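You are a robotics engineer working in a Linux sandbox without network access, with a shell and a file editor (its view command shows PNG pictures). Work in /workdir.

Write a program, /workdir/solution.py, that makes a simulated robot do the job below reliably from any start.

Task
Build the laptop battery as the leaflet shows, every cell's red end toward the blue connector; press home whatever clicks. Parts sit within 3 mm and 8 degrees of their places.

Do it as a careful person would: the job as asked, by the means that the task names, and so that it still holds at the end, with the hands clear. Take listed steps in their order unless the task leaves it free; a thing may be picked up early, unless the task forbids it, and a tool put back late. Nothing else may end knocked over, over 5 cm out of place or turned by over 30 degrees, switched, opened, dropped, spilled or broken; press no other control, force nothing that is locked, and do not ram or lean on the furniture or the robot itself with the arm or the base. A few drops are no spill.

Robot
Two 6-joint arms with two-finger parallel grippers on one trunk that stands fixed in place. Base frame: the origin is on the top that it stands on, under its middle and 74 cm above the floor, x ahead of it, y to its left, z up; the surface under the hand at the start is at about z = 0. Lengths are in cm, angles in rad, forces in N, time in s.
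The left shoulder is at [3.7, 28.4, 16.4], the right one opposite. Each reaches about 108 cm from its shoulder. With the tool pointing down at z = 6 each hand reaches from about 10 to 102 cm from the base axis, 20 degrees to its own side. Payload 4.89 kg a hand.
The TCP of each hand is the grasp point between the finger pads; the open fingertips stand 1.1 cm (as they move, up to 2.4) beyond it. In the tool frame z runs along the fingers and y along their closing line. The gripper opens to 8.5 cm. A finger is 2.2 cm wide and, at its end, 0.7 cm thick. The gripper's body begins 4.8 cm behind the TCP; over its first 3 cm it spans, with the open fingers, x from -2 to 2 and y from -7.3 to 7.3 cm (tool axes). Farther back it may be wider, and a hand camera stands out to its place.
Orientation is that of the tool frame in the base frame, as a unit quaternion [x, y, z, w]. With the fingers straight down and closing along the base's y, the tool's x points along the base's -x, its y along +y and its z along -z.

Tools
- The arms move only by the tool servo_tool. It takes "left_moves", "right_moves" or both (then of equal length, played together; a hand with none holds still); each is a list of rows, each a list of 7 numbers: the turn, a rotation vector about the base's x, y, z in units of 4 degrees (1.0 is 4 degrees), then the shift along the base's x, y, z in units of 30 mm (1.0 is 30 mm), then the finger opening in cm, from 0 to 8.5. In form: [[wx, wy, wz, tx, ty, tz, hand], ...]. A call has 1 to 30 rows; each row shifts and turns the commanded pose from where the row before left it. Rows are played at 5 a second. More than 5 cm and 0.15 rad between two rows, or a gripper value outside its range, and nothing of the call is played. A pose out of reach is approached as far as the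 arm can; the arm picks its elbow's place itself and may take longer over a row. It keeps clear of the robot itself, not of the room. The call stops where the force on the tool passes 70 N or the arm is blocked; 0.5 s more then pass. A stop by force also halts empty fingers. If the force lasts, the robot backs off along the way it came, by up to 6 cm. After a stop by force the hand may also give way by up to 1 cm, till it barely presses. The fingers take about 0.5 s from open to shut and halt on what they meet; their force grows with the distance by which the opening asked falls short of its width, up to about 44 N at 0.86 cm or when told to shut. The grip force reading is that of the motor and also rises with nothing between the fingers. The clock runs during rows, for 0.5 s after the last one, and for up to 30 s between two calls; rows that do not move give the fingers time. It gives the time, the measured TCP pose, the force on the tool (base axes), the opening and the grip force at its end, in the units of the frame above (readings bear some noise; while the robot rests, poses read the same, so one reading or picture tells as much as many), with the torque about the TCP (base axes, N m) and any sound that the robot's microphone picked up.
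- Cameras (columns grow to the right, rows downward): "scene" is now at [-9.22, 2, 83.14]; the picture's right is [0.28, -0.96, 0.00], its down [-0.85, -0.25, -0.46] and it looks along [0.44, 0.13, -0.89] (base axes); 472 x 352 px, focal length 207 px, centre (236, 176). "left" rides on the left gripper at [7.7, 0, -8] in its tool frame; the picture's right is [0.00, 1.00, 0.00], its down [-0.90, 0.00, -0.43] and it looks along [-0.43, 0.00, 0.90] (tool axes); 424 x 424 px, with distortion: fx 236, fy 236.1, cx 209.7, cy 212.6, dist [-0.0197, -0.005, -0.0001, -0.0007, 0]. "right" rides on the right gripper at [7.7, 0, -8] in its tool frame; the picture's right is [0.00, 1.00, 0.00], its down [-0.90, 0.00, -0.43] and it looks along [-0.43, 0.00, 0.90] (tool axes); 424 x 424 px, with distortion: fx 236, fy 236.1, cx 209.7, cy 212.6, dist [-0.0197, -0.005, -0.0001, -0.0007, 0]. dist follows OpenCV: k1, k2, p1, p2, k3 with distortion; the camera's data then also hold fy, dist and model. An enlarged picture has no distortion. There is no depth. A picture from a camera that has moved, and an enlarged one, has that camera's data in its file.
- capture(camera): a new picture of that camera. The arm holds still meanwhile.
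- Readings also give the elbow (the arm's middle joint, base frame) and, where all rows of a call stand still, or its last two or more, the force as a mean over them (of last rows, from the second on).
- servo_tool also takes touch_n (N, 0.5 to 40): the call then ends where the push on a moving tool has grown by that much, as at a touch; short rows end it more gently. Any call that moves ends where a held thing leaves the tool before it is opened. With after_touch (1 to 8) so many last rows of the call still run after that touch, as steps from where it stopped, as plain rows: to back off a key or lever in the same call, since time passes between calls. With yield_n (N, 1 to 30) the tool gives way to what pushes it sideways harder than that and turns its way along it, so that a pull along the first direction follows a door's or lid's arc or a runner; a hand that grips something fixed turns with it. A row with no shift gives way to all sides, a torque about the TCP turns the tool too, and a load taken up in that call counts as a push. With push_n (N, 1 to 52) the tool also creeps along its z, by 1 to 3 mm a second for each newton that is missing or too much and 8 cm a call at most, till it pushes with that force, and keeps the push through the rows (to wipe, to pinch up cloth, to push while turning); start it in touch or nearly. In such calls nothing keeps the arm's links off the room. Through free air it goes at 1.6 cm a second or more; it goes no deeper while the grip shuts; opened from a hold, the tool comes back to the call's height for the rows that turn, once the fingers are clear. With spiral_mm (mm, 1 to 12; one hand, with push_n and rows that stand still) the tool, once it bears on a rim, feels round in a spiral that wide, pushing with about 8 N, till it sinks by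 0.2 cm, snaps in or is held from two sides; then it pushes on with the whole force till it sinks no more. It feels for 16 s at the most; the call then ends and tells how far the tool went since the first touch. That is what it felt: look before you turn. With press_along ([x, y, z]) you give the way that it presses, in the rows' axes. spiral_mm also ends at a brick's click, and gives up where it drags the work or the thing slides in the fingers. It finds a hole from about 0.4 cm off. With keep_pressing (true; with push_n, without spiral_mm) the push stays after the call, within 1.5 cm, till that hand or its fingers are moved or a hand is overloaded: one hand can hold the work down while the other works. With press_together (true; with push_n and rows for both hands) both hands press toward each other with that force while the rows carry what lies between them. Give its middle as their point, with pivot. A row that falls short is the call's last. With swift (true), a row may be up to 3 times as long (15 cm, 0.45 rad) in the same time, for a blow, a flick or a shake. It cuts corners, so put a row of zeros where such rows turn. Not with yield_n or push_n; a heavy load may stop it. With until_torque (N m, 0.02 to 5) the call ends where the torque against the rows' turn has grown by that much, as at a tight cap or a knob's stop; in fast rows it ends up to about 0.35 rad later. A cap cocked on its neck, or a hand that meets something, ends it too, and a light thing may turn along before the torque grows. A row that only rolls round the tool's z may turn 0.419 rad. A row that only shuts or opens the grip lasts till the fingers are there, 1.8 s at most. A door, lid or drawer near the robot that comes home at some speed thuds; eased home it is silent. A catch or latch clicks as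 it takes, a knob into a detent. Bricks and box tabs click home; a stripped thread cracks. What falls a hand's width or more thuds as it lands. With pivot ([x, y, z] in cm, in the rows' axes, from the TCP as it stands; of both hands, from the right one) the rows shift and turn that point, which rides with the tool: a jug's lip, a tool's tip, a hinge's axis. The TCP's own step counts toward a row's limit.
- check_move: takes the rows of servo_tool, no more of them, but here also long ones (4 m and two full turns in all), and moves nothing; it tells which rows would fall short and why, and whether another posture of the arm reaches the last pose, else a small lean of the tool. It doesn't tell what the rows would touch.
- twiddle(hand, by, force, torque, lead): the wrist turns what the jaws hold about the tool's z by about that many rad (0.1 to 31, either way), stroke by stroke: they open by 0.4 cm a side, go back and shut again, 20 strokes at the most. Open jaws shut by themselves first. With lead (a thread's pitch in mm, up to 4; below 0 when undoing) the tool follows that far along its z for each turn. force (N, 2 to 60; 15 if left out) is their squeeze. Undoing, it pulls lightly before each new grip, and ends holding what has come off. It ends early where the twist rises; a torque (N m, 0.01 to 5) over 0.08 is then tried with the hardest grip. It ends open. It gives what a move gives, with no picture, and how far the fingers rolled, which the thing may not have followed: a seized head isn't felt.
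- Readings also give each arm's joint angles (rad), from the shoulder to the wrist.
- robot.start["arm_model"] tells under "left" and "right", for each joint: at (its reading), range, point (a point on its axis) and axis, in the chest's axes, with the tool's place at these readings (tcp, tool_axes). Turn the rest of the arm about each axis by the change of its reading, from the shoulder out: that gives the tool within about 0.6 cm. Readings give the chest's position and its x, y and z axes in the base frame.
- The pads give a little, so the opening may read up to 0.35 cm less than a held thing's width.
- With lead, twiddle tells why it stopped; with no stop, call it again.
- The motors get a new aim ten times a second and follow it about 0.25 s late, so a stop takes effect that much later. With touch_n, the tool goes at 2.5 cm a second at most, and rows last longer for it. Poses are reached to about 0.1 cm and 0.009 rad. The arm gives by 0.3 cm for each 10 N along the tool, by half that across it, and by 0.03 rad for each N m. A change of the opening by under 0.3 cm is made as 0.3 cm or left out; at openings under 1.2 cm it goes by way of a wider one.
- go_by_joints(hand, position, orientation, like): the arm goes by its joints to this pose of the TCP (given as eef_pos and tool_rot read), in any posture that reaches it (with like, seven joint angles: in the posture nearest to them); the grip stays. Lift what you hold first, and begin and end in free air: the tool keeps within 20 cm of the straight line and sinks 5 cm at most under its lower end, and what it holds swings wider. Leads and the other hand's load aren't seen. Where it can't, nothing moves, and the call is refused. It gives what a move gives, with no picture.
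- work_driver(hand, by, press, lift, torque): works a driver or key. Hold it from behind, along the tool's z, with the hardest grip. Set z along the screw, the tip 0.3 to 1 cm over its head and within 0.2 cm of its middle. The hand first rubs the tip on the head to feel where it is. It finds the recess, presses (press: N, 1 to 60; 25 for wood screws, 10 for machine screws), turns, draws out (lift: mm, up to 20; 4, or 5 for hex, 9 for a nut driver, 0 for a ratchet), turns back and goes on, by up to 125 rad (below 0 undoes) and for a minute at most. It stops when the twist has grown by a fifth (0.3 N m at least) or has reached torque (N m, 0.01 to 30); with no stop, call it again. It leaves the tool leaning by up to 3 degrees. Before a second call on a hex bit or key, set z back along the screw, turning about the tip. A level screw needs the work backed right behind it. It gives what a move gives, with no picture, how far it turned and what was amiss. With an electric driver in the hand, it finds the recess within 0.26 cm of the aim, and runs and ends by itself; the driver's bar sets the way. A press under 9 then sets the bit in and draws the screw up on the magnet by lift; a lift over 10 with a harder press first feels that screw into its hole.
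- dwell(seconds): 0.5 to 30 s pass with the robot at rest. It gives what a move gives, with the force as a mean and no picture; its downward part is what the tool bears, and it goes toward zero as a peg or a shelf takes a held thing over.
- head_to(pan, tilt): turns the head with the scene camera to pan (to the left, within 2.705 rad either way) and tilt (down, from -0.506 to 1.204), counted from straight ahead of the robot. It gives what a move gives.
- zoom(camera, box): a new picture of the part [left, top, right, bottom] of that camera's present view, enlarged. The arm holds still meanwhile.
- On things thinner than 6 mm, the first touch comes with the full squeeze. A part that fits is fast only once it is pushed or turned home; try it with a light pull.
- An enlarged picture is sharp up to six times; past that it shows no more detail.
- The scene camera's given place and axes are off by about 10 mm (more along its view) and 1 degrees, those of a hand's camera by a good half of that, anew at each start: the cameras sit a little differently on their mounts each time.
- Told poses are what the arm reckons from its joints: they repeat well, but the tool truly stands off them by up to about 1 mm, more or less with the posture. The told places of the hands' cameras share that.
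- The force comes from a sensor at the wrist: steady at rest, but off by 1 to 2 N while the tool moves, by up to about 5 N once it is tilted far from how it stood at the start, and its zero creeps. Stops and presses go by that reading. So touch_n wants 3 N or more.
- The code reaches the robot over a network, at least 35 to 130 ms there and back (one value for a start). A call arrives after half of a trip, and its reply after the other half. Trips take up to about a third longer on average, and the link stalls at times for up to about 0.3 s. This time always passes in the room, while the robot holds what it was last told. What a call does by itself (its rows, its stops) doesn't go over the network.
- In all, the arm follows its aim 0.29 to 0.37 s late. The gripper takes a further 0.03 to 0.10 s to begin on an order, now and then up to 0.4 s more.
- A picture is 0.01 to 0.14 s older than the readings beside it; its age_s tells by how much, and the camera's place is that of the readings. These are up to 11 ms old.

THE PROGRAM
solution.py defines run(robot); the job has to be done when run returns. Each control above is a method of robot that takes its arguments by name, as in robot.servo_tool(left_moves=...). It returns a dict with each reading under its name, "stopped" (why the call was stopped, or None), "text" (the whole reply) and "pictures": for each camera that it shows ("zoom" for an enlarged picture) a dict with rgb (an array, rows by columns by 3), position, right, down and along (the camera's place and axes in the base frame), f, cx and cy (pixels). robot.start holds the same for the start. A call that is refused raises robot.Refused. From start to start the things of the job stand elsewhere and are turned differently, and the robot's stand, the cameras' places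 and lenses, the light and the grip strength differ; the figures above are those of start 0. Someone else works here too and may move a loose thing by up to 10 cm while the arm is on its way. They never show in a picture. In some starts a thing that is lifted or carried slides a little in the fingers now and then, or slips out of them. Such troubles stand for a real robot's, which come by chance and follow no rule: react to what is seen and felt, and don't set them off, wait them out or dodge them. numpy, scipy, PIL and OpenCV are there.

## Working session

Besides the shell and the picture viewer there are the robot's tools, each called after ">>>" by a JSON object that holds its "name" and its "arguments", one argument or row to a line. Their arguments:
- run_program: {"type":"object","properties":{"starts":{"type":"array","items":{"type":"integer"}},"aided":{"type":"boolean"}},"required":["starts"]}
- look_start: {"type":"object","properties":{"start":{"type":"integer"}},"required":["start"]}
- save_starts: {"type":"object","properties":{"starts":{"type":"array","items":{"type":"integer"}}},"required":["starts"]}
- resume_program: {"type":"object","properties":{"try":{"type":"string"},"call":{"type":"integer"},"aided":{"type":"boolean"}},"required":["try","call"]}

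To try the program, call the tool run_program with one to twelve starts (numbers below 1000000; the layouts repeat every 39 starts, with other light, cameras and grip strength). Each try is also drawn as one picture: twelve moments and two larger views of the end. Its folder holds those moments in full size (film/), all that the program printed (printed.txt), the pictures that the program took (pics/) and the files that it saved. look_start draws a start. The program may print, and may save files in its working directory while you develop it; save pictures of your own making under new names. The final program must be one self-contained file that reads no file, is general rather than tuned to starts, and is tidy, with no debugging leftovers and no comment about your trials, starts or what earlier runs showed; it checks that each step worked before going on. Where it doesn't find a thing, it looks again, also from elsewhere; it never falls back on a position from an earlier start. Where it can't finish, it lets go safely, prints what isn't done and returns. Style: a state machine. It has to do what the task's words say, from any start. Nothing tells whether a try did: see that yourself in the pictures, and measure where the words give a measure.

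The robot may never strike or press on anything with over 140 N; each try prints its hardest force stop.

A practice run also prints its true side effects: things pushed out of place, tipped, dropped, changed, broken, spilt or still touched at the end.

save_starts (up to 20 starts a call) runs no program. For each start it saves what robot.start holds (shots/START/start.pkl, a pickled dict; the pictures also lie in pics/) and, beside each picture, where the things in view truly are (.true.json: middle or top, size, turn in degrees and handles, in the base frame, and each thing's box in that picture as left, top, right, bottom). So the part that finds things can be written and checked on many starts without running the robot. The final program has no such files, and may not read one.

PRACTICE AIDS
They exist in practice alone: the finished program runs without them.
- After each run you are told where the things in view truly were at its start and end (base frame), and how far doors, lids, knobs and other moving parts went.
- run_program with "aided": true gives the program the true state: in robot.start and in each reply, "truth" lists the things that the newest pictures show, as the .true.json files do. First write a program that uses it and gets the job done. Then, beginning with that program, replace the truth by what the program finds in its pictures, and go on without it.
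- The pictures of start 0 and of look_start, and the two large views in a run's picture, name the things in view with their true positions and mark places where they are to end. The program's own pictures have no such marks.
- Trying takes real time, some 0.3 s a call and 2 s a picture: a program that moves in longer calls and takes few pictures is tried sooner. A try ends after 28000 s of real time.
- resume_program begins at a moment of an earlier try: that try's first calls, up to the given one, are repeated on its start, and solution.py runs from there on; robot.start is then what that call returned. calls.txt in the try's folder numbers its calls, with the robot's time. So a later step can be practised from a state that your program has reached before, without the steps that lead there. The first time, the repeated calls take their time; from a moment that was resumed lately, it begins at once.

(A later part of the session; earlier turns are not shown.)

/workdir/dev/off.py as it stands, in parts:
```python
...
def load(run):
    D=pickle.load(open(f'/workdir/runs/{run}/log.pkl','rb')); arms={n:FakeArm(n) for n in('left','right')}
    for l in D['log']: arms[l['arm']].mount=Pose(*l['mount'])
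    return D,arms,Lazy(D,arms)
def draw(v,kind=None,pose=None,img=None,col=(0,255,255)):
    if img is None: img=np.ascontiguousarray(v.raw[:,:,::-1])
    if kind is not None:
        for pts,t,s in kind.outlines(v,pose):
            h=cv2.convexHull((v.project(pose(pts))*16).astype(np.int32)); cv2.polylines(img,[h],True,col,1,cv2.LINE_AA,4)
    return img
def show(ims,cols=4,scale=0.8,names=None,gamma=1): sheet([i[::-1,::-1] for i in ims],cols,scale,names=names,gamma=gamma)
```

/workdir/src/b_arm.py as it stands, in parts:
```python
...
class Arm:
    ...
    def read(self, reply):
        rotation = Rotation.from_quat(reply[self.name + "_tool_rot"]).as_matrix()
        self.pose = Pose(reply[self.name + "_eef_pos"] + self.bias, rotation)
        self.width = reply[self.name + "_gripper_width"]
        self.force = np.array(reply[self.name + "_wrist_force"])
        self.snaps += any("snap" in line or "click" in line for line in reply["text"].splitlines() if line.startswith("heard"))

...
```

```bash
cd /workdir && ls runs | sed 's/.*start//' | sort -n | uniq | tr '\n' ' '; echo; cat dev/trace.py dev/sheet.py dev/raw.py; du -sh runs
```

```text
0 3 5 7 9 12 17 20 21 22 23 24 25 26 27 39 40 41 42 43 44 45 46 47 48 49 50 51 52 53 54 55 56 57 58 61 65 78 80 83 84 86 89 91 92 94 97 
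import traceback, copy, sys, os
STATES='survey calibrate take_stock sound search choose examine clear_way nudge pick hand_over set_aside insert press check prop_up inspect straighten recover leave'.split()
LIMIT=[3000]; ASM=[None]; CALLS=[0]; T0=time.time()
KEY={'cell':'green battery','upper shell':'upper battery','lower shell':'lower battery'}
def _near(kind,p):
    T=[t for t in TRUTH[0] if KEY.get(kind.name,kind.name) in t['name']]
    return min(T,key=lambda t:np.linalg.norm(np.array(t['centre'])-p)) if T else None
def _truth(kind,p):
    t=_near(kind,p)
    return 'T%s y%d t%d'%(t['centre'],t.get('yaw'),t.get('tilt')) if t else ''
FITS=[]; DEPTH=[0]
_fit=fit
def fit(kind,start,views,spread,frame=np.eye(3),reach=0.5):
    pose,s=_fit(kind,start,views,spread,frame,reach)
    FITS.append(dict(state=TAG[0],kind=kind.name,start=(start.p,start.R),views=[v.index for v in views],spread=spread,frame=frame,reach=reach,pose=(pose.p,pose.R),support=s))
    if not DEPTH[0]:
        d=frame.T@(pose.p-start.p); w=np.degrees(frame.T@rotvec(pose.R@start.R.T))
        print('   #%d %s v%s sup %.2f %s y%.1f t%.1f d%s w%s %s'%(len(FITS)-1,kind.name[-9:],[v.index for v in views],s,pose.p,bearing(pose.R[:,0]),angle_between(pose.R[:,2],UP),d,w.round(1),_truth(kind,pose.p)))
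    return pose,s
def _quiet(cls,name,show):
    f=cls.__dict__[name]
    def g(self,*a,**k):
        DEPTH[0]+=1
        try: r=f(self,*a,**k)
        finally: DEPTH[0]-=1
        if not DEPTH[0]: show(self,r,a)
        return r
    setattr(cls,name,g)
def _showfit(word):
    return lambda s,r,a:print('   %s %s v%s #%d sup %.2f %s y%.1f t%.1f R2%s %s'%(word,s.name[-9:],[v.index for v in a[1]],len(FITS)-1,r[1],r[0].p,bearing(r[0].R[:,0]),angle_between(r[0].R[:,2],UP),r[0].R[2],_truth(s,r[0].p)))
_quiet(Kind,'recognise',_showfit('recognise'))
_quiet(StandingPlate,'measure',_showfit('standing'))
_quiet(Bench,'take_in',lambda s,r,a:print('   take_in v%d'%a[0].index,{k.name[-5:]:s.wanted(k) for k in LOOSE_KINDS if s.wanted(k)}))
_feel=Arm.feel
def feel(self,goal,*a,**k):
    r=_feel(self,goal,*a,**k); asm=ASM[0]
    gap=' in shell %s'%(asm.bench.shell@asm.place.seat).local(self.part_pose.p) if TAG[0]=='insert' and self.grip else ''
    if r or TAG[0]!='pick': print('   feel',a,'touch' if r else 'free','left',self.pose.p-goal.p,'F',self.force,'w',self.width,gap)
    return r
Arm.feel=feel
_mv=Arm.move
def mv(self,*stops,**k):
    try: return _mv(self,*stops,**k)
    except Trouble as t:
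        if 'fell short' in str(t): print('   SHORT goal',stops[-1].p,stops[-1].R[:,2],'pose',self.pose.p,'deg %.1f'%self.pose.degrees_from(stops[-1]),'elbow %.1f roll %d'%(self.elbow_room(self.pose),self.roll(self.pose)),'F',self.force)
        raise
Arm.move=mv
_push=Arm.push
def push(self,*a):
    z=self.pose.p[2]; n=self.snaps; _push(self,*a); print('   push snaps',self.snaps-n,'F',self.force,'dz %.2f'%(self.pose.p[2]-z))
Arm.push=push
_read=Arm.read
def read(self,reply):
    _read(self,reply); NOW[0]=reply.get('t',0)
    for l in reply['text'].split('\n'):
        if not l.startswith(('t:','left','right','chest','head','stops so far')) and 'as much as was asked' not in l: print('   !!',l[:200],'t=%.1f'%NOW[0],self.pose.p)
Arm.read=read
_mount=solve_mount
def solve_mount(arm,sightings,shell):
    r=_mount(arm,sightings,shell); print('   mount',arm.name,[len(c) for _,c in sightings],'rms %.3f'%r[1],r[0].p,'y%.2f'%bearing(r[0].R[:,0])); return r
_ms=measure_shell
def measure_shell(views,shell):
    r=_ms(views,shell); T=[t for t in TRUTH[0] if 'lower battery' in t['name']]
    FITS.append(dict(state=TAG[0],kind='lower shell',start=(shell.p,shell.R),views=[v.index for v in views],pose=(r.p,r.R) if r else None))
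    print('   shell v%d'%views[0].index,'%s y%.2f d%s'%(r.p,bearing(r.R[:,0]),shell.local(r.p)[:2]) if r else None,T[0]['centre'] if T else ''); return r
_plan=Crew.plan_grip
def plan_grip(self,*a):
    t=time.time(); g=_plan(self,*a)
    print('   plan',self.arm.name,'%s cost %.1f open %.2f roll %d z%s%s'%(g.purpose,g.cost,g.opening,self.arm.roll(g.tool),g.tool.R[:,2],' grounded'*bool(g.grounded)) if g else None,'%.1fs'%(time.time()-t)); return g
Crew.plan_grip=plan_grip
_hold=Crew.check_hold
def check_hold(self,*a):
    arm=self.arm; before=arm.part_pose; r=_hold(self,*a); t=_near(self.part.kind,before.p)
    if t: print('   HOLD %s truth-expected (tool axes) %s tilt %d; taken %s'%(self.part.kind.name[-9:],(np.array(t['centre'])-before.p)@arm.pose.R,t['tilt'],(arm.part_pose.p-before.p)@arm.pose.R))
    return r
Crew.check_hold=check_hold
_take=Crew.take
def take(self,grip):
    try: _take(self,grip)
    finally: print('   take w %.2f (%.2f)'%(self.arm.width,grip.width),'F',self.arm.force)
Crew.take=take
LAST={}
def verdict(asm):
    sh=[t for t in TRUTH[0] if 'lower battery' in t['name']]
    if not sh: return
    S=flat_pose(np.array(sh[0]['centre'])*(1,1,0)+(0,0,1),sh[0]['yaw'])
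    for i,pl in enumerate(asm.bench.places):
        t=_near(pl.kind,S(pl.seat.p))
        if t and np.linalg.norm(S.local(t['centre'])-pl.seat.p)<1.5:
            LAST[i]=(S.local(t['centre'])-pl.seat.p,wrap(t['yaw']-sh[0]['yaw'],360 if pl.kind.twins==(0,) else 180),t['tilt'])
_snap2=Arm.snap
def snap2(self,*a,**k):
    v=_snap2(self,*a,**k)
    if ASM[0].bench: verdict(ASM[0])
    return v
Arm.snap=snap2
def _state(name):
    f=getattr(Assembly,name)
    def g(self):
        TAG[0]=name
        if time.time()-T0>LIMIT[0]: raise KeyboardInterrupt
        if name not in('choose',): print('[%s] t=%.0f call=%d %s'%(name,NOW[0],CALLS[0],('%s %s'%(self.place.kind.name,self.place.seat.p[:2])) if self.place and name in('examine','search') else ''),flush=True)
        if name=='choose': checkpoint(self)
        try: r=f(self)
        except (Trouble,self.left.robot.Refused): raise
        except Exception:
            print('EXC '+traceback.format_exc()[-900:].replace('\n','\n   ')); raise
        if name=='take_stock':
            print('   leaflet',self.bench.leaflet.p,self.bench.leaflet_width,'clutter',[c.pose.p for c in self.bench.clutter],'offset',self.right.offset)
            print('   '+'; '.join('%s %s %d'%(p.kind.name[-5:],p.pose.p.round(1),bearing(p.pose.R[:,0])) for p in self.bench.parts))
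        if name=='press': print('   heights',np.array(self.heights),'snapped',self.snapped)
        return after(self,name,r)
    setattr(Assembly,name,g)
for n in STATES: _state(n)
def checkpoint(asm): pass
def after(asm,name,r): return r
START=int(os.getcwd().split('start')[-1]) if 'start' in os.getcwd() else -1
class Counted:
    def __init__(s,r): s._r=r
    def __getattr__(s,k):
        f=getattr(s._r,k)
        if k in('start','Refused'): return f
        def g(*a,**kw): CALLS[0]+=1; return f(*a,**kw)
        return g
def run(robot):
    out=open('trace.txt','w'); real=sys.stdout
    class Tee:
        def write(s,x): out.write(x); out.flush()
        def flush(s): pass
    sys.stdout=Tee()
    try:
        asm=ASM[0]=Assembly(Counted(robot)); asm.run()
    except BaseException: print(traceback.format_exc())
    bad=[]
    for i,(d,y,t) in sorted(LAST.items()):
        k=asm.bench.places[i].kind; print('   FINAL',i,k.name,d,y,t)
        if np.linalg.norm(d)>0.25 or abs(y)>6 or (t>6 and k is not CELL): bad.append('%d:%s%s y%d t%d'%(i,k.name[-5:],d.round(1),y,t))
    sys.stdout=real; out.close()
    save(fits=FITS)
    L=open('trace.txt').read().split('\n')
    notes=[l[:70] for l in L if l and not l.startswith(('[','   '))]
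    print('real %.0f s | %d seen, off: %s | %d notes:'%(time.time()-T0,len(LAST),bad,len(notes)),' | '.join(notes[-4:]))
_upr=Slab.uprightness
def uprightness(self,end,view):
    r=_upr(self,end,view); print('   upright v%d %.1f scale %d top way'%(view.index,r,view.scale(end.p)),end.R[:,1],'end',end.p); FITS.append(dict(state='upright',kind=self.name,views=[view.index],end=(end.p,end.R),merit=r)); return r
Slab.uprightness=uprightness
_cs=Crew.clear_spots
def clear_spots(self,grip):
    r=_cs(self,grip); print('   spots',len(r),'failures',self.part.failures); return r
Crew.clear_spots=clear_spots
_lr=Crew.low_route
def low_route(self,arm,goal,*a,**k):
    r=_lr(self,arm,goal,*a,**k)
    if r is None: print('   no low route to',goal.p,'clear start %.2f goal %.2f'%tuple(arm.clearance(p,arm.grip.width,self.solids(arm),arm.load) for p in (arm.aim,goal)))
    return r
Crew.low_route=low_route
_ti=Bench.take_in
def take_in(self,view,*a):
    n=list(self.parts); r=_ti(self,view,*a)
    if TAG[0] not in('take_stock',):
        for p in self.parts:
            if p not in n: print('   NEW v%d'%view.index,p.kind.name,p.pose.p,_truth(p.kind,p.pose.p))
    return r
Bench.take_in=take_in
_trim=Arm.trim
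def trim(self,c): print('   trim',self.name,c); _trim(self,c)
Arm.trim=trim
_follow=Bench.follow
def follow(self,b):
    old=self.board; _follow(self,b)
    if b is None: print('   board not seen')
    elif self.board is not old: print('board moved',old.p,b.p,bearing(b.R[:,0]))
Bench.follow=follow
import sys,cv2,glob,numpy as np
def sheet(ims, cols=3, scale=1.0, out='/tmp/m.png', gamma=1.0, names=None):
    ims=[cv2.resize(i,None,fx=scale,fy=scale,interpolation=cv2.INTER_CUBIC if scale>1 else cv2.INTER_AREA) for i in ims]
    H=max(i.shape[0] for i in ims); W=max(i.shape[1] for i in ims)
    rows=(len(ims)+cols-1)//cols
    m=np.zeros((rows*H,cols*W,3),np.uint8)
    for k,i in enumerate(ims):
        if gamma!=1: i=(255*(i/255.)**gamma).astype(np.uint8)
        i=np.ascontiguousarray(i)
        if names: cv2.putText(i,str(names[k]),(3,14),0,0.5,(0,255,255),1)
        m[k//cols*H:k//cols*H+i.shape[0],k%cols*W:k%cols*W+i.shape[1]]=i
    cv2.imwrite(out,m)
if __name__=='__main__':
    import argparse
    a=argparse.ArgumentParser(); a.add_argument('f',nargs='+'); a.add_argument('-c',type=int,default=3); a.add_argument('-s',type=float,default=1); a.add_argument('-g',type=float,default=1); a.add_argument('-o',default='/tmp/m.png'); a.add_argument('-r',action='store_true')
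    a=a.parse_args()
    ims=[cv2.imread(f) for f in a.f]
    if a.r: ims=[i[::-1,::-1] for i in ims]
    sheet(ims,a.c,a.s,a.o,a.g,[f.split('/')[-1][:-4] for f in a.f])
"""views from the pictures of a run of the final program"""
exec(open('/workdir/dev/off.py').read())
import json
def raw(run,n,arm,width=8.5):
    j=json.load(open(f'/workdir/runs/{run}/pics/{n:03d}_zoom.json')); pic={k:np.array(v) if isinstance(v,list) else v for k,v in j.items()}
    pic['rgb']=cv2.imread(f'/workdir/runs/{run}/pics/{n:03d}_zoom.png')[:,:,::-1].copy()
    arm.pose=Pose(pic['position'],np.column_stack([pic[k] for k in('right','down','along')]))@CAMERA.inverse(); arm.width=width
    v=View(pic,arm); v.raw=pic['rgb']; return v
def numbers(run): return sorted(int(f.split('/')[-1].split('_')[0]) for f in glob.glob(f'/workdir/runs/{run}/pics/*zoom.json'))
11G	runs
```

>>> {"name": "run_program", "arguments": {
  "starts": [59,60,62,63,64,66,118,121,123,126,127,132],
  "aided": true
}}

```text
start 59: the program ran to its end; ended at 1258 s after 950 calls; force stops 0; side effects: none; picture: runs/036_start59/film.png
truly, at the start (base frame, cm): green battery cell middle [40.0, 25.6, 1.9], turned -113.0 degrees; green battery cell middle [33.6, 23.7, 1.9], turned -90.0 degrees; connector block middle [36.5, -11.7, 1.6], turned 146.0 degrees; thermal fuse middle [42.6, -32.8, 0.4], turned -28.0 degrees; upper battery shell middle [39.5, 5.5, 1.8], turned -90.0 degrees; battery leaflet middle [56.8, 7.0, 13.3], turned -87.0 degrees; lower battery shell middle [29.8, 5.5, 2.2], turned -90.0 degrees; grey job board middle [30.3, 5.5, 1.0], turned -90.0 degrees; orange cloth middle [28.8, -53.1, 1.7], its own corners [[26.4, -49.2, 0.1], [21.1, -56.9, 0.3], [31.8, -61.6, 0.1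], [39.6, -44.0, 0.1]], 29% lying open
truly, at the end (base frame, cm): green battery cell middle [28.6, 13.2, 2.1], turned -90.0 degrees; green battery cell middle [30.8, -0.6, 2.1], turned -90.0 degrees; connector block middle [30.5, -5.4, 2.5], turned -90.0 degrees; upper battery shell middle [29.9, 5.5, 2.8], turned -90.0 degrees
real 1260 s | 15 seen, off: [] | 3 notes: The connector is not where it was expected. | The cell clamp is not where it was expected. | The battery is built.

start 60: the program ran to its end; ended at 1651 s after 1223 calls; force stops 0; side effects: none; picture: runs/036_start60/film.png
truly, at the start (base frame, cm): green battery cell middle [20.6, 38.4, 1.9], turned 143.0 degrees; green battery cell middle [16.1, -2.4, 1.7], turned 24.0 degrees; green battery cell middle [17.4, 25.2, 1.9], turned 138.0 degrees; green battery cell middle [28.2, 23.7, 1.9], turned -90.0 degrees; green battery cell middle [41.0, 35.2, 1.9], turned -42.0 degrees; green battery cell middle [33.6, 23.7, 1.9], turned -90.0 degrees; protection board middle [21.8, 5.5, 2.0], turned -90.0 degrees; cell clamp middle [31.5, -12.5, 2.0], turned -82.0 degrees; cell clamp middle [31.5, -17.7, 2.0], turned -100.0 degrees; cell clamp middle [31.5, -22.9, 2.0], turned -86.0 degrees; connector block middle [43.4, -10.1, 1.6], turned 20.0 degrees; thermal fuse middle [45.6, -15.8, 0.4], turned -9.0 degrees; upper battery shell middle [39.5, 5.5, 1.8], turned -90.0 degrees; battery leaflet middle [56.3, 5.5, 13.3], turned -90.0 degrees; lower battery shell middle [29.8, 5.5, 2.2], turned -90.0 degrees; grey job board middle [30.3, 5.5, 1.0], turned -90.0 degrees
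truly, at the end (base frame, cm): green battery cell middle [28.6, 6.5, 2.1], turned -90.0 degrees; connector block middle [30.5, -5.3, 2.5], turned -90.0 degrees; upper battery shell middle [29.9, 5.6, 2.8], turned -90.0 degrees
real 1780 s | 16 seen, off: [] | 4 notes: pick: the part slipped out of the fingers | pick: the part slipped out of the fingers | The thermal fuse is not where it was expected. | The battery is built.

start 62: the program ran to its end; ended at 1180 s after 931 calls; force stops 0; side effects: none; picture: runs/036_start62/film.png
truly, at the start (base frame, cm): green battery cell middle [44.2, 36.2, 1.9], turned -109.0 degrees; green battery cell middle [44.2, 26.2, 1.9], turned -131.0 degrees; green battery cell middle [51.3, 34.8, 0.9], turned 93.0 degrees; green battery cell middle [38.6, 28.7, 1.9], turned -90.0 degrees; connector block middle [49.5, -10.6, 1.2], turned -3.0 degrees; thermal fuse middle [48.4, -21.6, 1.4], turned -21.0 degrees; upper battery shell middle [44.6, 8.9, 1.8], turned 79.0 degrees; battery leaflet middle [62.5, 11.6, 13.3], turned -89.0 degrees; lower battery shell middle [34.8, 10.5, 2.2], turned -90.0 degrees; grey job board middle [35.3, 10.5, 1.0], turned -90.0 degrees
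truly, at the end (base frame, cm): green battery cell middle [33.5, 18.3, 2.1], turned -90.0 degrees; green battery cell middle [35.7, 18.3, 2.1], turned -90.0 degrees; green battery cell middle [33.5, 4.6, 2.1], turned -90.0 degrees; green battery cell middle [35.7, 11.4, 2.1], turned -90.0 degrees; connector block middle [35.5, -0.3, 2.5], turned -89.0 degrees; upper battery shell middle [34.9, 10.6, 2.8], turned -90.0 degrees
real 1192 s | 15 seen, off: [] | 1 notes: The battery is built.

start 63: the program ran to its end; ended at 1493 s after 1153 calls; force stops 0; side effects: none; picture: runs/036_start63/film.png
truly, at the start (base frame, cm): green battery cell middle [43.8, 39.9, 1.8], turned -83.0 degrees; green battery cell middle [42.3, 20.4, 1.9], turned 11.0 degrees; cell clamp middle [36.5, -12.5, 2.0], turned -82.0 degrees; cell clamp middle [36.5, -17.7, 2.0], turned -100.0 degrees; cell clamp middle [36.5, -22.9, 2.0], turned -86.0 degrees; connector block middle [47.5, -13.1, 1.6], turned 30.0 degrees; thermal fuse middle [57.4, -28.1, 0.4], turned 78.0 degrees; upper battery shell middle [44.5, 5.5, 1.8], turned -90.0 degrees; battery leaflet middle [61.4, -2.2, 13.3], turned -87.0 degrees; lower battery shell middle [34.8, 5.5, 2.2], turned -90.0 degrees; grey job board middle [35.3, 5.5, 1.0], turned -90.0 degrees; orange cloth middle [33.8, -53.1, 1.7], its own corners [[31.4, -49.2, 0.1], [26.1, -56.9, 0.3], [36.8, -61.6, 0.1], [44.6, -44.0, 0.1]], 29% lying open
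truly, at the end (base frame, cm): green battery cell middle [33.5, 6.5, 2.1], turned -90.0 degrees; green battery cell middle [35.8, 13.4, 2.1], turned -90.0 degrees; connector block middle [35.5, -5.3, 2.5], turned 90.0 degrees; upper battery shell middle [34.9, 5.5, 2.8], turned -90.0 degrees
real 1614 s | 16 seen, off: ['1:plate[ 0. -0.  0.] y1 t7'] | 5 notes: insert: the part slipped out of the fingers | The cell clamp is not where it was expected. | insert: the part slipped out of the fingers | The battery is built.

start 64: the program ran to its end; ended at 1034 s after 741 calls; force stops 0; side effects: none; picture: runs/036_start64/film.png
truly, at the start (base frame, cm): green battery cell middle [43.6, 38.5, 1.9], turned 111.0 degrees; green battery cell middle [44.5, 27.2, 1.9], turned -68.0 degrees; cell clamp middle [36.5, -7.5, 2.0], turned -82.0 degrees; cell clamp middle [36.5, -12.7, 2.0], turned -100.0 degrees; cell clamp middle [36.5, -17.9, 2.0], turned -86.0 degrees; connector block middle [40.4, -4.0, 1.6], turned 47.0 degrees; thermal fuse middle [42.6, -31.4, 0.4], turned -30.0 degrees; upper battery shell middle [44.5, 10.5, 1.8], turned -90.0 degrees; battery leaflet middle [62.7, 11.2, 13.3], turned -90.0 degrees
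truly, at the end (base frame, cm): contact plate middle [34.6, 21.6, 2.1], turned -90.0 degrees; contact plate middle [34.5, 14.7, 2.1], turned -90.0 degrees; contact plate middle [34.5, 7.9, 2.1], turned -90.0 degrees; contact plate middle [34.5, 1.0, 2.1], turned -90.0 degrees; green battery cell middle [33.4, 18.2, 2.1], turned -90.0 degrees; green battery cell middle [14.4, 40.5, 0.9], turned -104.0 degrees; green battery cell middle [33.4, 11.4, 2.1], turned -90.0 degrees; green battery cell middle [35.7, 18.2, 2.1], turned -90.0 degrees; green battery cell middle [35.7, 4.5, 2.1], turned -90.0 degrees; green battery cell middle [35.7, 11.4, 2.1], turned -90.0 degrees; protection board middle [26.8, 10.5, 2.0], turned -90.0 degrees; cell clamp middle [36.5, -7.5, 2.0], turned -82.0 degrees; cell clamp middle [36.5, -12.7, 2.0], turned -100.0 degrees; cell clamp middle [36.5, -17.9, 2.0], turned -86.0 degrees; connector block middle [40.4, -4.0, 1.6], turned 7.0 degrees; thermal fuse middle [42.6, -31.4, 0.4], turned -30.0 degrees
real 887 s | 8 seen, off: ['3:plate[ 0.1 -0.   0. ] y0 t10'] | 4 notes: set_aside: the part slipped out of the fingers | The cell is not where it was expected. | The cell at (6.0, -1.4) cm from the shell's middle could not be put in | Not done: cell at (6.0, -1.4) cm from the shell's middle; thermal fuse

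start 66: the program ran to its end; ended at 1230 s after 954 calls; force stops 0; side effects: none; picture: runs/036_start66/film.png
truly, at the start (base frame, cm): green battery cell middle [37.9, 34.0, 1.9], turned -156.0 degrees; green battery cell middle [47.6, 28.6, 1.9], turned -127.0 degrees; green battery cell middle [36.0, 43.3, 2.0], turned -66.0 degrees; green battery cell middle [34.2, 28.7, 1.9], turned -179.0 degrees; cell clamp middle [36.5, -7.5, 2.0], turned -82.0 degrees; cell clamp middle [36.5, -12.7, 2.0], turned -100.0 degrees; cell clamp middle [36.5, -17.9, 2.0], turned -86.0 degrees; connector block middle [47.2, -7.7, 1.6], turned -103.0 degrees; thermal fuse middle [56.0, -15.3, 0.4], turned 158.0 degrees; upper battery shell middle [44.5, 10.5, 1.8], turned -90.0 degrees; battery leaflet middle [62.1, 12.4, 13.3], turned -88.0 degrees; orange cloth middle [33.8, -48.1, 1.7], its own corners [[31.4, -44.2, 0.1], [26.1, -51.9, 0.3], [36.8, -56.6, 0.1], [44.6, -39.0, 0.1]], 29% lying open; lower battery shell middle [34.8, 10.5, 2.2], turned -90.0 degrees; grey job board middle [35.3, 10.5, 1.0], turned -90.0 degrees
truly, at the end (base frame, cm): green battery cell middle [35.7, 4.5, 2.1], turned -90.0 degrees; green battery cell middle [35.7, 11.5, 2.1], turned -90.0 degrees; green battery cell middle [33.5, 11.5, 2.1], turned -90.0 degrees; green battery cell middle [35.7, 18.3, 2.1], turned -90.0 degrees; connector block middle [35.5, -0.3, 2.5], turned -90.0 degrees; upper battery shell middle [34.9, 10.5, 2.8], turned -90.0 degrees
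real 1223 s | 16 seen, off: [] | 1 notes: The battery is built.

start 118: the program ran to its end; ended at 1120 s after 913 calls; force stops 0; side effects: none; picture: runs/036_start118/film.png
truly, at the start (base frame, cm): green battery cell middle [17.5, 32.4, 1.9], turned -153.0 degrees; green battery cell middle [21.5, 22.8, 1.9], turned 30.0 degrees; green battery cell middle [29.0, 38.3, 1.9], turned -173.0 degrees; green battery cell middle [28.2, 23.7, 1.9], turned -90.0 degrees; green battery cell middle [38.2, 31.1, 1.9], turned 115.0 degrees; green battery cell middle [33.6, 23.7, 1.9], turned -90.0 degrees; protection board middle [21.8, 5.5, 2.0], turned -90.0 degrees; cell clamp middle [31.5, -12.5, 2.0], turned -82.0 degrees; cell clamp middle [31.5, -17.7, 2.0], turned -100.0 degrees; cell clamp middle [31.5, -22.9, 2.0], turned -86.0 degrees; connector block middle [41.1, -14.4, 1.6], turned 118.0 degrees; thermal fuse middle [40.3, -25.5, 1.4], turned -69.0 degrees; upper battery shell middle [39.5, 5.5, 1.8], turned -90.0 degrees; battery leaflet middle [56.8, -2.1, 13.3], turned -91.0 degrees; lower battery shell middle [29.8, 5.5, 2.2], turned -90.0 degrees; grey job board middle [30.3, 5.5, 1.0], turned -90.0 degrees
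truly, at the end (base frame, cm): green battery cell middle [28.5, 13.4, 2.1], turned -90.0 degrees; connector block middle [30.5, -5.3, 2.5], turned -90.0 degrees; upper battery shell middle [29.8, 5.6, 2.8], turned -90.0 degrees
real 1137 s | 16 seen, off: [] | 1 notes: The battery is built.

start 121: the program ran to its end; ended at 1397 s after 1071 calls; force stops 0; side effects: none; picture: runs/036_start121/film.png
truly, at the start (base frame, cm): green battery cell middle [47.5, 42.0, 1.9], turned -177.0 degrees; green battery cell middle [46.2, 31.8, 1.9], turned 160.0 degrees; green battery cell middle [32.1, 51.4, 0.9], turned 28.0 degrees; green battery cell middle [42.2, 27.0, 1.9], turned -14.0 degrees; connector block middle [50.5, -4.6, 1.1], turned -10.0 degrees; thermal fuse middle [55.5, -13.9, 0.4], turned -20.0 degrees; upper battery shell middle [44.5, 10.5, 1.8], turned -90.0 degrees; battery leaflet middle [61.3, 10.5, 13.3], turned -90.0 degrees; lower battery shell middle [34.8, 10.5, 2.2], turned -90.0 degrees; grey job board middle [35.3, 10.5, 1.0], turned -90.0 degrees; orange cloth middle [33.8, -48.1, 1.7], its own corners [[31.4, -44.2, 0.1], [26.1, -51.9, 0.3], [36.8, -56.6, 0.1], [44.6, -39.0, 0.1]], 29% lying open
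truly, at the end (base frame, cm): green battery cell middle [33.5, 11.4, 2.1], turned -90.0 degrees; green battery cell middle [35.7, 4.6, 2.1], turned -90.0 degrees; green battery cell middle [33.5, 4.4, 2.1], turned -91.0 degrees; green battery cell middle [35.7, 11.5, 2.1], turned -90.0 degrees; connector block middle [35.5, -0.4, 2.5], turned -90.0 degrees; upper battery shell middle [34.9, 10.5, 2.8], turned -90.0 degrees
real 1383 s | 15 seen, off: [] | 2 notes: The cell is not where it was expected. | The battery is built.

start 123: the program ran to its end; ended at 1266 s after 964 calls; force stops 0; side effects: none; picture: runs/036_start123/film.png
truly, at the start (base frame, cm): green battery cell middle [44.8, 40.9, 1.9], turned 38.0 degrees; green battery cell middle [29.7, 37.8, 2.0], turned 145.0 degrees; green battery cell middle [33.2, 28.7, 1.9], turned -90.0 degrees; green battery cell middle [44.2, 29.4, 1.9], turned -124.0 degrees; cell clamp middle [36.5, -7.5, 2.0], turned -82.0 degrees; cell clamp middle [36.5, -12.7, 2.0], turned -100.0 degrees; cell clamp middle [36.5, -17.9, 2.0], turned -86.0 degrees; connector block middle [41.5, -8.4, 1.6], turned 103.0 degrees; thermal fuse middle [47.8, -21.7, 1.4], turned -129.0 degrees; upper battery shell middle [44.5, 10.5, 1.8], turned -90.0 degrees; battery leaflet middle [61.3, 10.5, 13.3], turned -90.0 degrees; lower battery shell middle [34.8, 10.5, 2.2], turned -90.0 degrees; grey job board middle [35.3, 10.5, 1.0], turned -90.0 degrees
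truly, at the end (base frame, cm): green battery cell middle [33.6, 11.4, 2.1], turned -90.0 degrees; green battery cell middle [35.8, 4.6, 2.1], turned -90.0 degrees; green battery cell middle [35.8, 18.3, 2.1], turned -90.0 degrees; green battery cell middle [35.8, 11.4, 2.1], turned -90.0 degrees; connector block middle [35.5, -0.4, 2.5], turned -90.0 degrees; upper battery shell middle [34.9, 10.5, 2.8], turned -90.0 degrees
real 1249 s | 16 seen, off: [] | 4 notes: insert: the part slipped out of the fingers | pick: the cell seems to have moved | The cell is not where it was expected. | The battery is built.

start 126: the program ran to its end; ended at 1203 s after 998 calls; force stops 0; side effects: none; picture: runs/036_start126/film.png
truly, at the start (base frame, cm): green battery cell middle [18.1, 38.1, 1.9], turned 44.0 degrees; green battery cell middle [18.6, 29.2, 1.9], turned -2.0 degrees; green battery cell middle [28.2, 33.5, 1.9], turned 90.0 degrees; green battery cell middle [28.2, 23.7, 1.9], turned -90.0 degrees; green battery cell middle [36.0, 45.5, 0.9], turned -1.0 degrees; green battery cell middle [38.5, 22.2, 1.9], turned -38.0 degrees; protection board middle [21.8, 5.5, 2.0], turned -90.0 degrees; cell clamp middle [31.5, -12.5, 2.0], turned -82.0 degrees; cell clamp middle [31.5, -17.7, 2.0], turned -100.0 degrees; cell clamp middle [31.5, -22.9, 2.0], turned -86.0 degrees; connector block middle [42.3, -11.4, 1.6], turned 82.0 degrees; thermal fuse middle [51.2, -22.5, 0.4], turned -150.0 degrees; upper battery shell middle [39.5, 5.5, 1.8], turned -90.0 degrees; battery leaflet middle [57.4, 2.9, 13.3], turned -93.0 degrees; lower battery shell middle [29.8, 5.5, 2.2], turned -90.0 degrees; grey job board middle [30.3,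 5.5, 1.0], turned -90.0 degrees
truly, at the end (base frame, cm): green battery cell middle [28.6, -0.3, 2.1], turned -90.0 degrees; green battery cell middle [30.8, 6.5, 2.1], turned -90.0 degrees; connector block middle [30.5, -5.3, 2.5], turned -90.0 degrees; upper battery shell middle [29.9, 5.6, 2.8], turned -90.0 degrees
real 1204 s | 16 seen, off: [] | 2 notes: The cell clamp is not where it was expected. | The battery is built.

start 127: the program ran to its end; ended at 1210 s after 979 calls; force stops 0; side effects: none; picture: runs/036_start127/film.png
truly, at the start (base frame, cm): green battery cell middle [22.8, 28.7, 1.9], turned 90.0 degrees; green battery cell middle [42.6, 42.6, 1.9], turned -122.0 degrees; green battery cell middle [28.2, 28.7, 1.9], turned -90.0 degrees; green battery cell middle [37.1, 28.3, 1.9], turned 57.0 degrees; protection board middle [21.8, 10.5, 2.0], turned -90.0 degrees; cell clamp middle [31.5, -7.5, 2.0], turned -82.0 degrees; cell clamp middle [31.5, -12.7, 2.0], turned -100.0 degrees; cell clamp middle [31.5, -17.9, 2.0], turned -86.0 degrees; connector block middle [36.0, -8.3, 1.6], turned 85.0 degrees; thermal fuse middle [45.3, -17.5, 0.4], turned -139.0 degrees; upper battery shell middle [39.5, 10.5, 1.8], turned -90.0 degrees; battery leaflet middle [57.7, 1.2, 13.3], turned -90.0 degrees
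truly, at the end (base frame, cm): green battery cell middle [28.6, 11.4, 2.1], turned -90.0 degrees; connector block middle [30.5, -0.3, 2.5], turned 90.0 degrees; upper battery shell middle [29.9, 10.6, 2.8], turned -90.0 degrees
real 1217 s | 16 seen, off: [] | 5 notes: The cell is not where it was expected. | The thermal fuse is not where it was expected. | The upper shell is not where it was expected. | The battery is built.

start 132: the program ran to its end; ended at 1183 s after 904 calls; force stops 0; side effects: none; picture: runs/036_start132/film.png
truly, at the start (base frame, cm): green battery cell middle [48.4, 45.2, 1.9], turned -80.0 degrees; green battery cell middle [41.1, 46.4, 2.1], turned -162.0 degrees; green battery cell middle [46.4, 31.1, 1.9], turned 4.0 degrees; connector block middle [41.5, -6.4, 1.6], turned 38.0 degrees; thermal fuse middle [53.4, -11.0, 0.4], turned -35.0 degrees; upper battery shell middle [44.5, 15.5, 1.8], turned -90.0 degrees; battery leaflet middle [61.3, 15.5, 13.3], turned -90.0 degrees
truly, at the end (base frame, cm): green battery cell middle [33.4, 16.5, 2.1], turned -90.0 degrees; green battery cell middle [33.4, 23.3, 2.1], turned -90.0 degrees; green battery cell middle [35.6, 16.5, 2.1], turned -90.0 degrees; connector block middle [35.4, 4.7, 2.5], turned -90.0 degrees; upper battery shell middle [34.8, 15.6, 2.8], turned -90.0 degrees
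real 1198 s | 15 seen, off: [] | 1 notes: The battery is built.
```

```bash
cd /workdir && n=$(grep -n "examine.*cell \[ *5.9.*-1.3" runs/036_start64/trace.txt | head -1 | cut -d: -f1); echo $n; sed -n "$n,\$p" runs/036_start64/trace.txt | cut -c1-220 | head -150
```

```text
181
[examine] t=552 call=436 cell [ 5.97 -1.35]
   shell v92 [34.77 10.51  1.05] y-90.02 d[0.02 0.  ] [34.8, 10.5, 2.2]
   recognise cell v[94, 95] #183 sup 0.80 [20.43 41.68  0.94] y-93.1 t0.0 R2[ 0. -0.  1.] T[20.4, 41.6, 0.9] y-93 t45
   take_in v94 {}
   plan left None 2.2s
   recognise cell v[96, 97] #187 sup 0.69 [20.42 41.66  0.96] y-93.4 t0.0 R2[ 0. -0.  1.] T[20.4, 41.6, 0.9] y-93 t45
   take_in v96 {}
   plan right move cost 16.0 open 7.60 roll 105 z[-0. -0. -1.] 1.6s
[pick] t=587 call=483 
   #189 cell v[98] sup 0.76 [20.35 41.62  0.95] y-92.8 t0.0 d[-0.08 -0.04 -0.01] w[ 0.  -0.   0.6] T[20.4, 41.6, 0.9] y-93 t45
   take w 6.48 (6.50) F [-0.7 -0.2  3.6]
[set_aside] t=600 call=490 
   spots 25 failures 0
   !! stopped in row 5 (right hand): the held thing left the tool; the commanded pose is now the measured one t=601.5 [23.08 35.39  7.49]
set_aside: the part slipped out of the fingers
[recover] t=602 call=492 
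   feel (20,) free left [ 0.03 -0.01  0.07] F [ 0.2  0.7 -0.6] w 0.61 
[examine] t=606 call=495 cell [ 5.97 -1.35]
   shell v99 [34.78 10.53  1.05] y-90.06 d[-0.02  0.  ] [34.8, 10.5, 2.2]
   recognise cell v[101, 102] #192 sup 0.00 [23.14 35.37  1.95] y-109.9 t0.0 R2[-0. -0.  1.] T[35.7, 11.4, 2.1] y-90 t0
The cell is not where it was expected.
[search] t=632 call=515 cell [ 5.97 -1.35]
   take_in v103 {}
   NEW v103 cell [14.32 40.57  0.67] T[14.4, 40.5, 0.9] y-104 t180
[examine] t=636 call=519 cell [ 5.97 -1.35]
   recognise cell v[104, 105] #196 sup 0.73 [14.34 40.49  0.99] y-104.1 t0.0 R2[ 0. -0.  1.] T[14.4, 40.5, 0.9] y-104 t180
   take_in v104 {}
   plan right None 1.3s
[clear_way] t=652 call=531 
[examine] t=652 call=531 cell [ 5.97 -1.35]
   recognise cell v[106, 107] #200 sup 0.69 [14.35 40.48  0.97] y-104.1 t0.0 R2[ 0. -0.  1.] T[14.4, 40.5, 0.9] y-104 t180
   take_in v106 {}
   plan right None 1.3s
[clear_way] t=677 call=543 
[nudge] t=677 call=543 
[examine] t=692 call=550 cell [ 5.97 -1.35]
   recognise cell v[108, 109] #204 sup 0.74 [14.33 40.45  1.01] y-104.0 t0.0 R2[ 0. -0.  1.] T[14.4, 40.5, 0.9] y-104 t180
   take_in v108 {}
   plan right None 1.3s
[clear_way] t=708 call=562 
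[nudge] t=708 call=562 
[examine] t=721 call=568 cell [ 5.97 -1.35]
   recognise cell v[110, 111] #208 sup 0.69 [14.34 40.5   0.98] y-104.2 t0.0 R2[ 0. -0.  1.] T[14.4, 40.5, 0.9] y-104 t180
   take_in v110 {}
   plan right None 2.1s
[clear_way] t=736 call=576 
[nudge] t=736 call=576 
[examine] t=749 call=581 cell [ 5.97 -1.35]
   recognise cell v[112, 113] #212 sup 0.71 [14.33 40.47  1.  ] y-104.2 t0.0 R2[ 0. -0.  1.] T[14.4, 40.5, 0.9] y-104 t180
   take_in v112 {}
   plan right None 1.3s
[clear_way] t=762 call=589 
[nudge] t=762 call=589 
[examine] t=775 call=595 cell [ 5.97 -1.35]
   recognise cell v[114, 115] #216 sup 0.72 [14.32 40.46  1.  ] y-104.1 t0.0 R2[ 0. -0.  1.] T[14.4, 40.5, 0.9] y-104 t180
   take_in v114 {}
   plan right None 1.7s
[clear_way] t=789 call=607 
[nudge] t=789 call=607 
[examine] t=802 call=613 cell [ 5.97 -1.35]
   recognise cell v[116, 117] #220 sup 0.71 [14.36 40.51  0.99] y-104.1 t0.0 R2[ 0. -0.  1.] T[14.4, 40.5, 0.9] y-104 t180
   take_in v116 {'ector': -1}
   NEW v116 connector [10.29 44.64  0.65] T[40.4, -4.0, 1.6] y7 t90
   plan right None 1.4s
[clear_way] t=819 call=623 
[nudge] t=819 call=623 
[examine] t=834 call=630 cell [ 5.97 -1.35]
   recognise cell v[118, 119] #224 sup 0.75 [14.31 40.47  1.01] y-104.0 t0.0 R2[ 0. -0.  1.] T[14.4, 40.5, 0.9] y-104 t180
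   take_in v118 {'ector': -1}
   plan right None 1.3s
[clear_way] t=848 call=640 
[nudge] t=848 call=640 
[examine] t=859 call=644 cell [ 5.97 -1.35]
   recognise cell v[120, 121] #228 sup 0.69 [14.34 40.49  0.96] y-104.1 t0.0 R2[ 0. -0.  1.] T[14.4, 40.5, 0.9] y-104 t180
   take_in v120 {'ector': -1}
   plan right None 1.4s
[clear_way] t=876 call=654 
[nudge] t=876 call=654 
[examine] t=889 call=659 cell [ 5.97 -1.35]
   recognise cell v[122, 123] #232 sup 0.74 [14.32 40.48  0.99] y-104.1 t0.0 R2[ 0. -0.  1.] T[14.4, 40.5, 0.9] y-104 t180
   take_in v122 {'ector': -1}
   plan right None 1.3s
[clear_way] t=904 call=669 
[nudge] t=904 call=669 
[examine] t=917 call=675 cell [ 5.97 -1.35]
   recognise cell v[124, 125] #236 sup 0.73 [14.33 40.47  1.01] y-104.1 t0.0 R2[ 0. -0.  1.] T[14.4, 40.5, 0.9] y-104 t180
   take_in v124 {'ector': -1}
   plan right None 1.4s
[clear_way] t=932 call=687 
[nudge] t=932 call=687 
[examine] t=945 call=693 cell [ 5.97 -1.35]
   recognise cell v[126, 127] #240 sup 0.71 [14.34 40.49  0.98] y-104.1 t0.0 R2[ 0. -0.  1.] T[14.4, 40.5, 0.9] y-104 t180
   take_in v126 {'ector': -1}
   plan right None 1.3s
[clear_way] t=962 call=703 
[nudge] t=962 call=703 
[examine] t=977 call=710 cell [ 5.97 -1.35]
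   recognise cell v[128, 129] #244 sup 0.76 [14.33 40.45  1.  ] y-104.1 t0.0 R2[ 0. -0.  1.] T[14.4, 40.5, 0.9] y-104 t180
   take_in v128 {'ector': -1}
   plan right None 1.2s
[clear_way] t=991 call=720 
[nudge] t=991 call=720 
[examine] t=1002 call=724 cell [ 5.97 -1.35]
   recognise cell v[130, 131] #248 sup 0.70 [14.35 40.49  0.97] y-104.1 t0.0 R2[ 0. -0.  1.] T[14.4, 40.5, 0.9] y-104 t180
   take_in v130 {'ector': -1}
   plan right None 1.3s
[clear_way] t=1018 call=734 
[nudge] t=1018 call=734 
The cell at (6.0, -1.4) cm from the shell's middle could not be put in.
[leave] t=1034 call=741 
Not done: cell at (6.0, -1.4) cm from the shell's middle; thermal fuse at (10.9, -1.6) cm from the shell's middle; connector at (10.9, 0.6) cm from the shell's middle; protection board at (-0.9, 2.4) cm from the shell's 
   FINAL 0 contact plate [0.07 0.05 0.  ] 0.0 0
   FINAL 1 contact plate [ 0.12 -0.05  0.  ] 0.0 0
   FINAL 2 contact plate [ 0.05 -0.05  0.  ] 0.0 0
   FINAL 3 contact plate [ 0.1  -0.05  0.  ] 0.0 10
   FINAL 4 cell [0.05 0.05 0.  ] 0.0 0
   FINAL 5 cell [-0.02  0.05  0.  ] 0.0 0
   FINAL 6 cell [0.03 0.05 0.  ] 0.0 0
   FINAL 7 cell [ 0.05 -0.05  0.  ] 0.0 0
```

```bash
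cd /workdir && grep -n -A3 "take_stock" runs/036_start64/trace.txt | cut -c1-400; grep -n "leaflet" runs/036_start64/trace.txt | cut -c1-300; cat dev/off.py
```

```text
5:[take_stock] t=53 call=54 
6-   take_in v19 {'plate': 3, 'cell': 6, ' fuse': 1, 'board': 1, 'clamp': 1, 'shell': 1}
7-   take_in v21 {'cell': 6, ' fuse': 1, 'board': 1, 'shell': 1}
8-   take_in v22 {'cell': 6, ' fuse': 1}
12:   leaflet [52.84 11.18  0.05] 43.0 clutter [array([ 36.07, -42.17,   2.05])] offset [-0.09  0.02  0.06]
"""offline helpers: load logs as Views"""
import sys,pickle,glob
sys.path.insert(0,'/workdir/dev')
from sheet import sheet
for f in sorted(glob.glob('/workdir/src/*.py')): exec(compile(open(f).read(),f,'exec'))
np.set_printoptions(precision=2,suppress=True,linewidth=220)
class FakeArm:
    def __init__(s,name): s.name=name; s.mount=Pose((0,0,0)); s.white=None; s.offset=np.zeros(3)
class Lazy:
    def __init__(s,D,arms): s.D,s.arms,s.c=D,arms,{}
    def __len__(s): return len(s.D['log'])
    def __getitem__(s,i):
        if isinstance(i,slice): return [s[j] for j in range(*i.indices(len(s)))]
        if i not in s.c:
            if len(s.c)>60: s.c.pop(next(iter(s.c)))
            l=s.D['log'][i]; a=s.arms[l['arm']]; a.pose=Pose(*l['tool']); a.width=l['width']; a.white=l['white']; a.offset=l.get('offset',np.zeros(3))
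            v=View(l['pic'],a); v.tool=a.pose; v.tag=l['tag']; v.truth=l['truth']; v.target=l['target']; v.raw=l['pic']['rgb']; v.index=i; s.c[i]=v
        return s.c[i]
    def tagged(s,tag,arm=None): return [i for i,l in enumerate(s.D['log']) if l['tag']==tag and arm in(None,l['arm'])]
def load(run):
    D=pickle.load(open(f'/workdir/runs/{run}/log.pkl','rb')); arms={n:FakeArm(n) for n in('left','right')}
    for l in D['log']: arms[l['arm']].mount=Pose(*l['mount'])
    return D,arms,Lazy(D,arms)
def draw(v,kind=None,pose=None,img=None,col=(0,255,255)):
    if img is None: img=np.ascontiguousarray(v.raw[:,:,::-1])
    if kind is not None:
        for pts,t,s in kind.outlines(v,pose):
            h=cv2.convexHull((v.project(pose(pts))*16).astype(np.int32)); cv2.polylines(img,[h],True,col,1,cv2.LINE_AA,4)
    return img
def show(ims,cols=4,scale=0.8,names=None,gamma=1): sheet([i[::-1,::-1] for i in ims],cols,scale,names=names,gamma=gamma)
```

```bash
cd /workdir && cat > /tmp/a.py <<'E'
exec(open('/workdir/dev/off.py').read())
D,arms,V=load('036_start64')
show([draw(V[i]) for i in (94,95,98,101,103,104,105,116)],4,0.8,names=[94,95,98,101,103,104,105,116])
E
python3 /tmp/a.py; cat dev/fake.py dev/sweep.py
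```

```text
"""offline planning with a robot that reaches everything"""
exec(open('/workdir/dev/off.py').read())
import time
class FakeRobot:
    class Refused(Exception): pass
    start=pickle.load(open(sorted(glob.glob('/workdir/shots/*/start.pkl'))[0],'rb'))
    def check_move(s,**k): return {'text':'every row is in reach'}
def crew(shell,leaflet=None):
    a=Assembly(FakeRobot()); a.bench=Bench(flat_pose((*shell,1.0),-90))
    if leaflet: a.bench.leaflet=leaflet_pose(vec(leaflet[0],leaflet[1],0),leaflet[2]); a.bench.leaflet_width=43
    for arm in a.arms: arm.aim=arm.pose=a.post(arm,shell[1]); arm.station='post'
    return a
def plan(a,kind,pose,arm='right',index=None):
    a.arm=getattr(a,arm); a.part=Part(kind,pose); a.bench.parts=[p for p in a.bench.parts if p.kind is not kind]+[a.part]
    a.place=next(p for p in a.bench.places if p.kind is kind and not p.filled)
    t=time.time(); g=a.plan_grip(kind.grips(pose,a.place),a.part)
    return g,time.time()-t
def tell(g): return g and '%s cost %.1f w %.2f open %.2f bite %.2f z%s y%s'%(g.purpose,g.cost,g.width,g.opening,g.bite,g.tool.R[:,2],g.tool.R[:,1])
exec(open('/workdir/dev/fake.py').read())
import sys
kind={'cell':CELL,'fuse':FUSE,'conn':CONNECTOR}[sys.argv[1]]; shell=(float(sys.argv[2]),5.5)
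rng=np.random.default_rng(int(sys.argv[3]))
a=crew(shell,(shell[0]+16.5,5.5,-90))
a.bench.parts=[Part(COVER,flat_pose((shell[0]+9.7,5.5,1.85),-90)),Part(CIRCUIT,flat_pose((shell[0]-8,5.5,1.95),-90))]
a.bench.sighted=True
XR,YR=eval(sys.argv[5]) if len(sys.argv)>5 else ((5,60),(-35,50))
def fake_moves(arm):
    def play(poses,**k): arm.aim=arm.pose=poses[-1]; arm.station=None; return False
    arm.play=play
for arm in a.arms: fake_moves(arm)
def attempt(pose):
    res=[]
    on_left = pose.p[1] - a.bench.board.p[1] > (-14 if kind is CELL else 14)
    for arm in a.arms if on_left else a.arms[::-1]:
        for x in a.arms: x.aim=x.pose=a.post(x,shell[1]); x.station='post'; x.grip=None
        a.arm=arm; a.part=Part(kind,pose); a.bench.parts=a.bench.parts[:2]+[a.part]; a.place=next(p for p in a.bench.places if p.kind is kind)
        try: a.make_way(arm,pose.p)
        except Trouble as t: res.append('noway'); continue
        arm.snap=lambda *k,arm=arm: type('V',(),dict(camera=arm.pose@CAMERA))
        if not a.look_closely(): res.append('nolook'); continue
        g=a.plan_grip(kind.grips(pose,a.place),a.part)
        if not g: res.append('nogrip'); continue
        arm.aim=arm.pose=g.tool.raised(3); arm.grip=g; arm.width=g.width
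        if g.purpose=='fit':
            seat=a.seat_for(g)[0]; ok=a.low_route(arm,g.tool_at(seat).raised(kind.entry+1.2),True)
        else: ok=any(a.low_route(arm,t.raised(3),then=[t]) for t in a.clear_spots(g)[:30])
        arm.grip=None; arm.width=8.5
        return res+[g.purpose+('' if ok else ' NOROUTE')]
    a.arm=a.left if pose.p[1]-shell[1]>14 else a.right
    return res+['push' if next(a.pushes(),None) else 'NOPUSH']
for n in range(int(sys.argv[4]) if __name__=='__main__' and sys.argv[4]!='0' else 0):
    while True:
        p=vec(rng.uniform(*XR),rng.uniform(*YR),0)
        rot=turn(UP,rng.uniform(0,360))@(np.eye(3) if kind is CELL else Box.FACES[rng.integers(3)])
        pose=Pose(p+UP*(a.bench.ground(p)+kind.extent(rot[2])),rot); a.bench.parts=a.bench.parts[:2]; body=pose(kind.points)
        if min(s.distance(body).min() for s in a.bench.things()+a.bases)>0.3 and len({a.bench.ground(b) for b in body})==1 and (len(sys.argv)>5 or not a.bench.over_board(p) or n%4==0): break
    t=time.time(); r=attempt(pose)
    print(p[:2].round(1),round(bearing(rot[:,0])),r,'%.0fs'%(time.time()-t),'BAD' if r[-1] not in('fit','move','roll') else '',flush=True)
```

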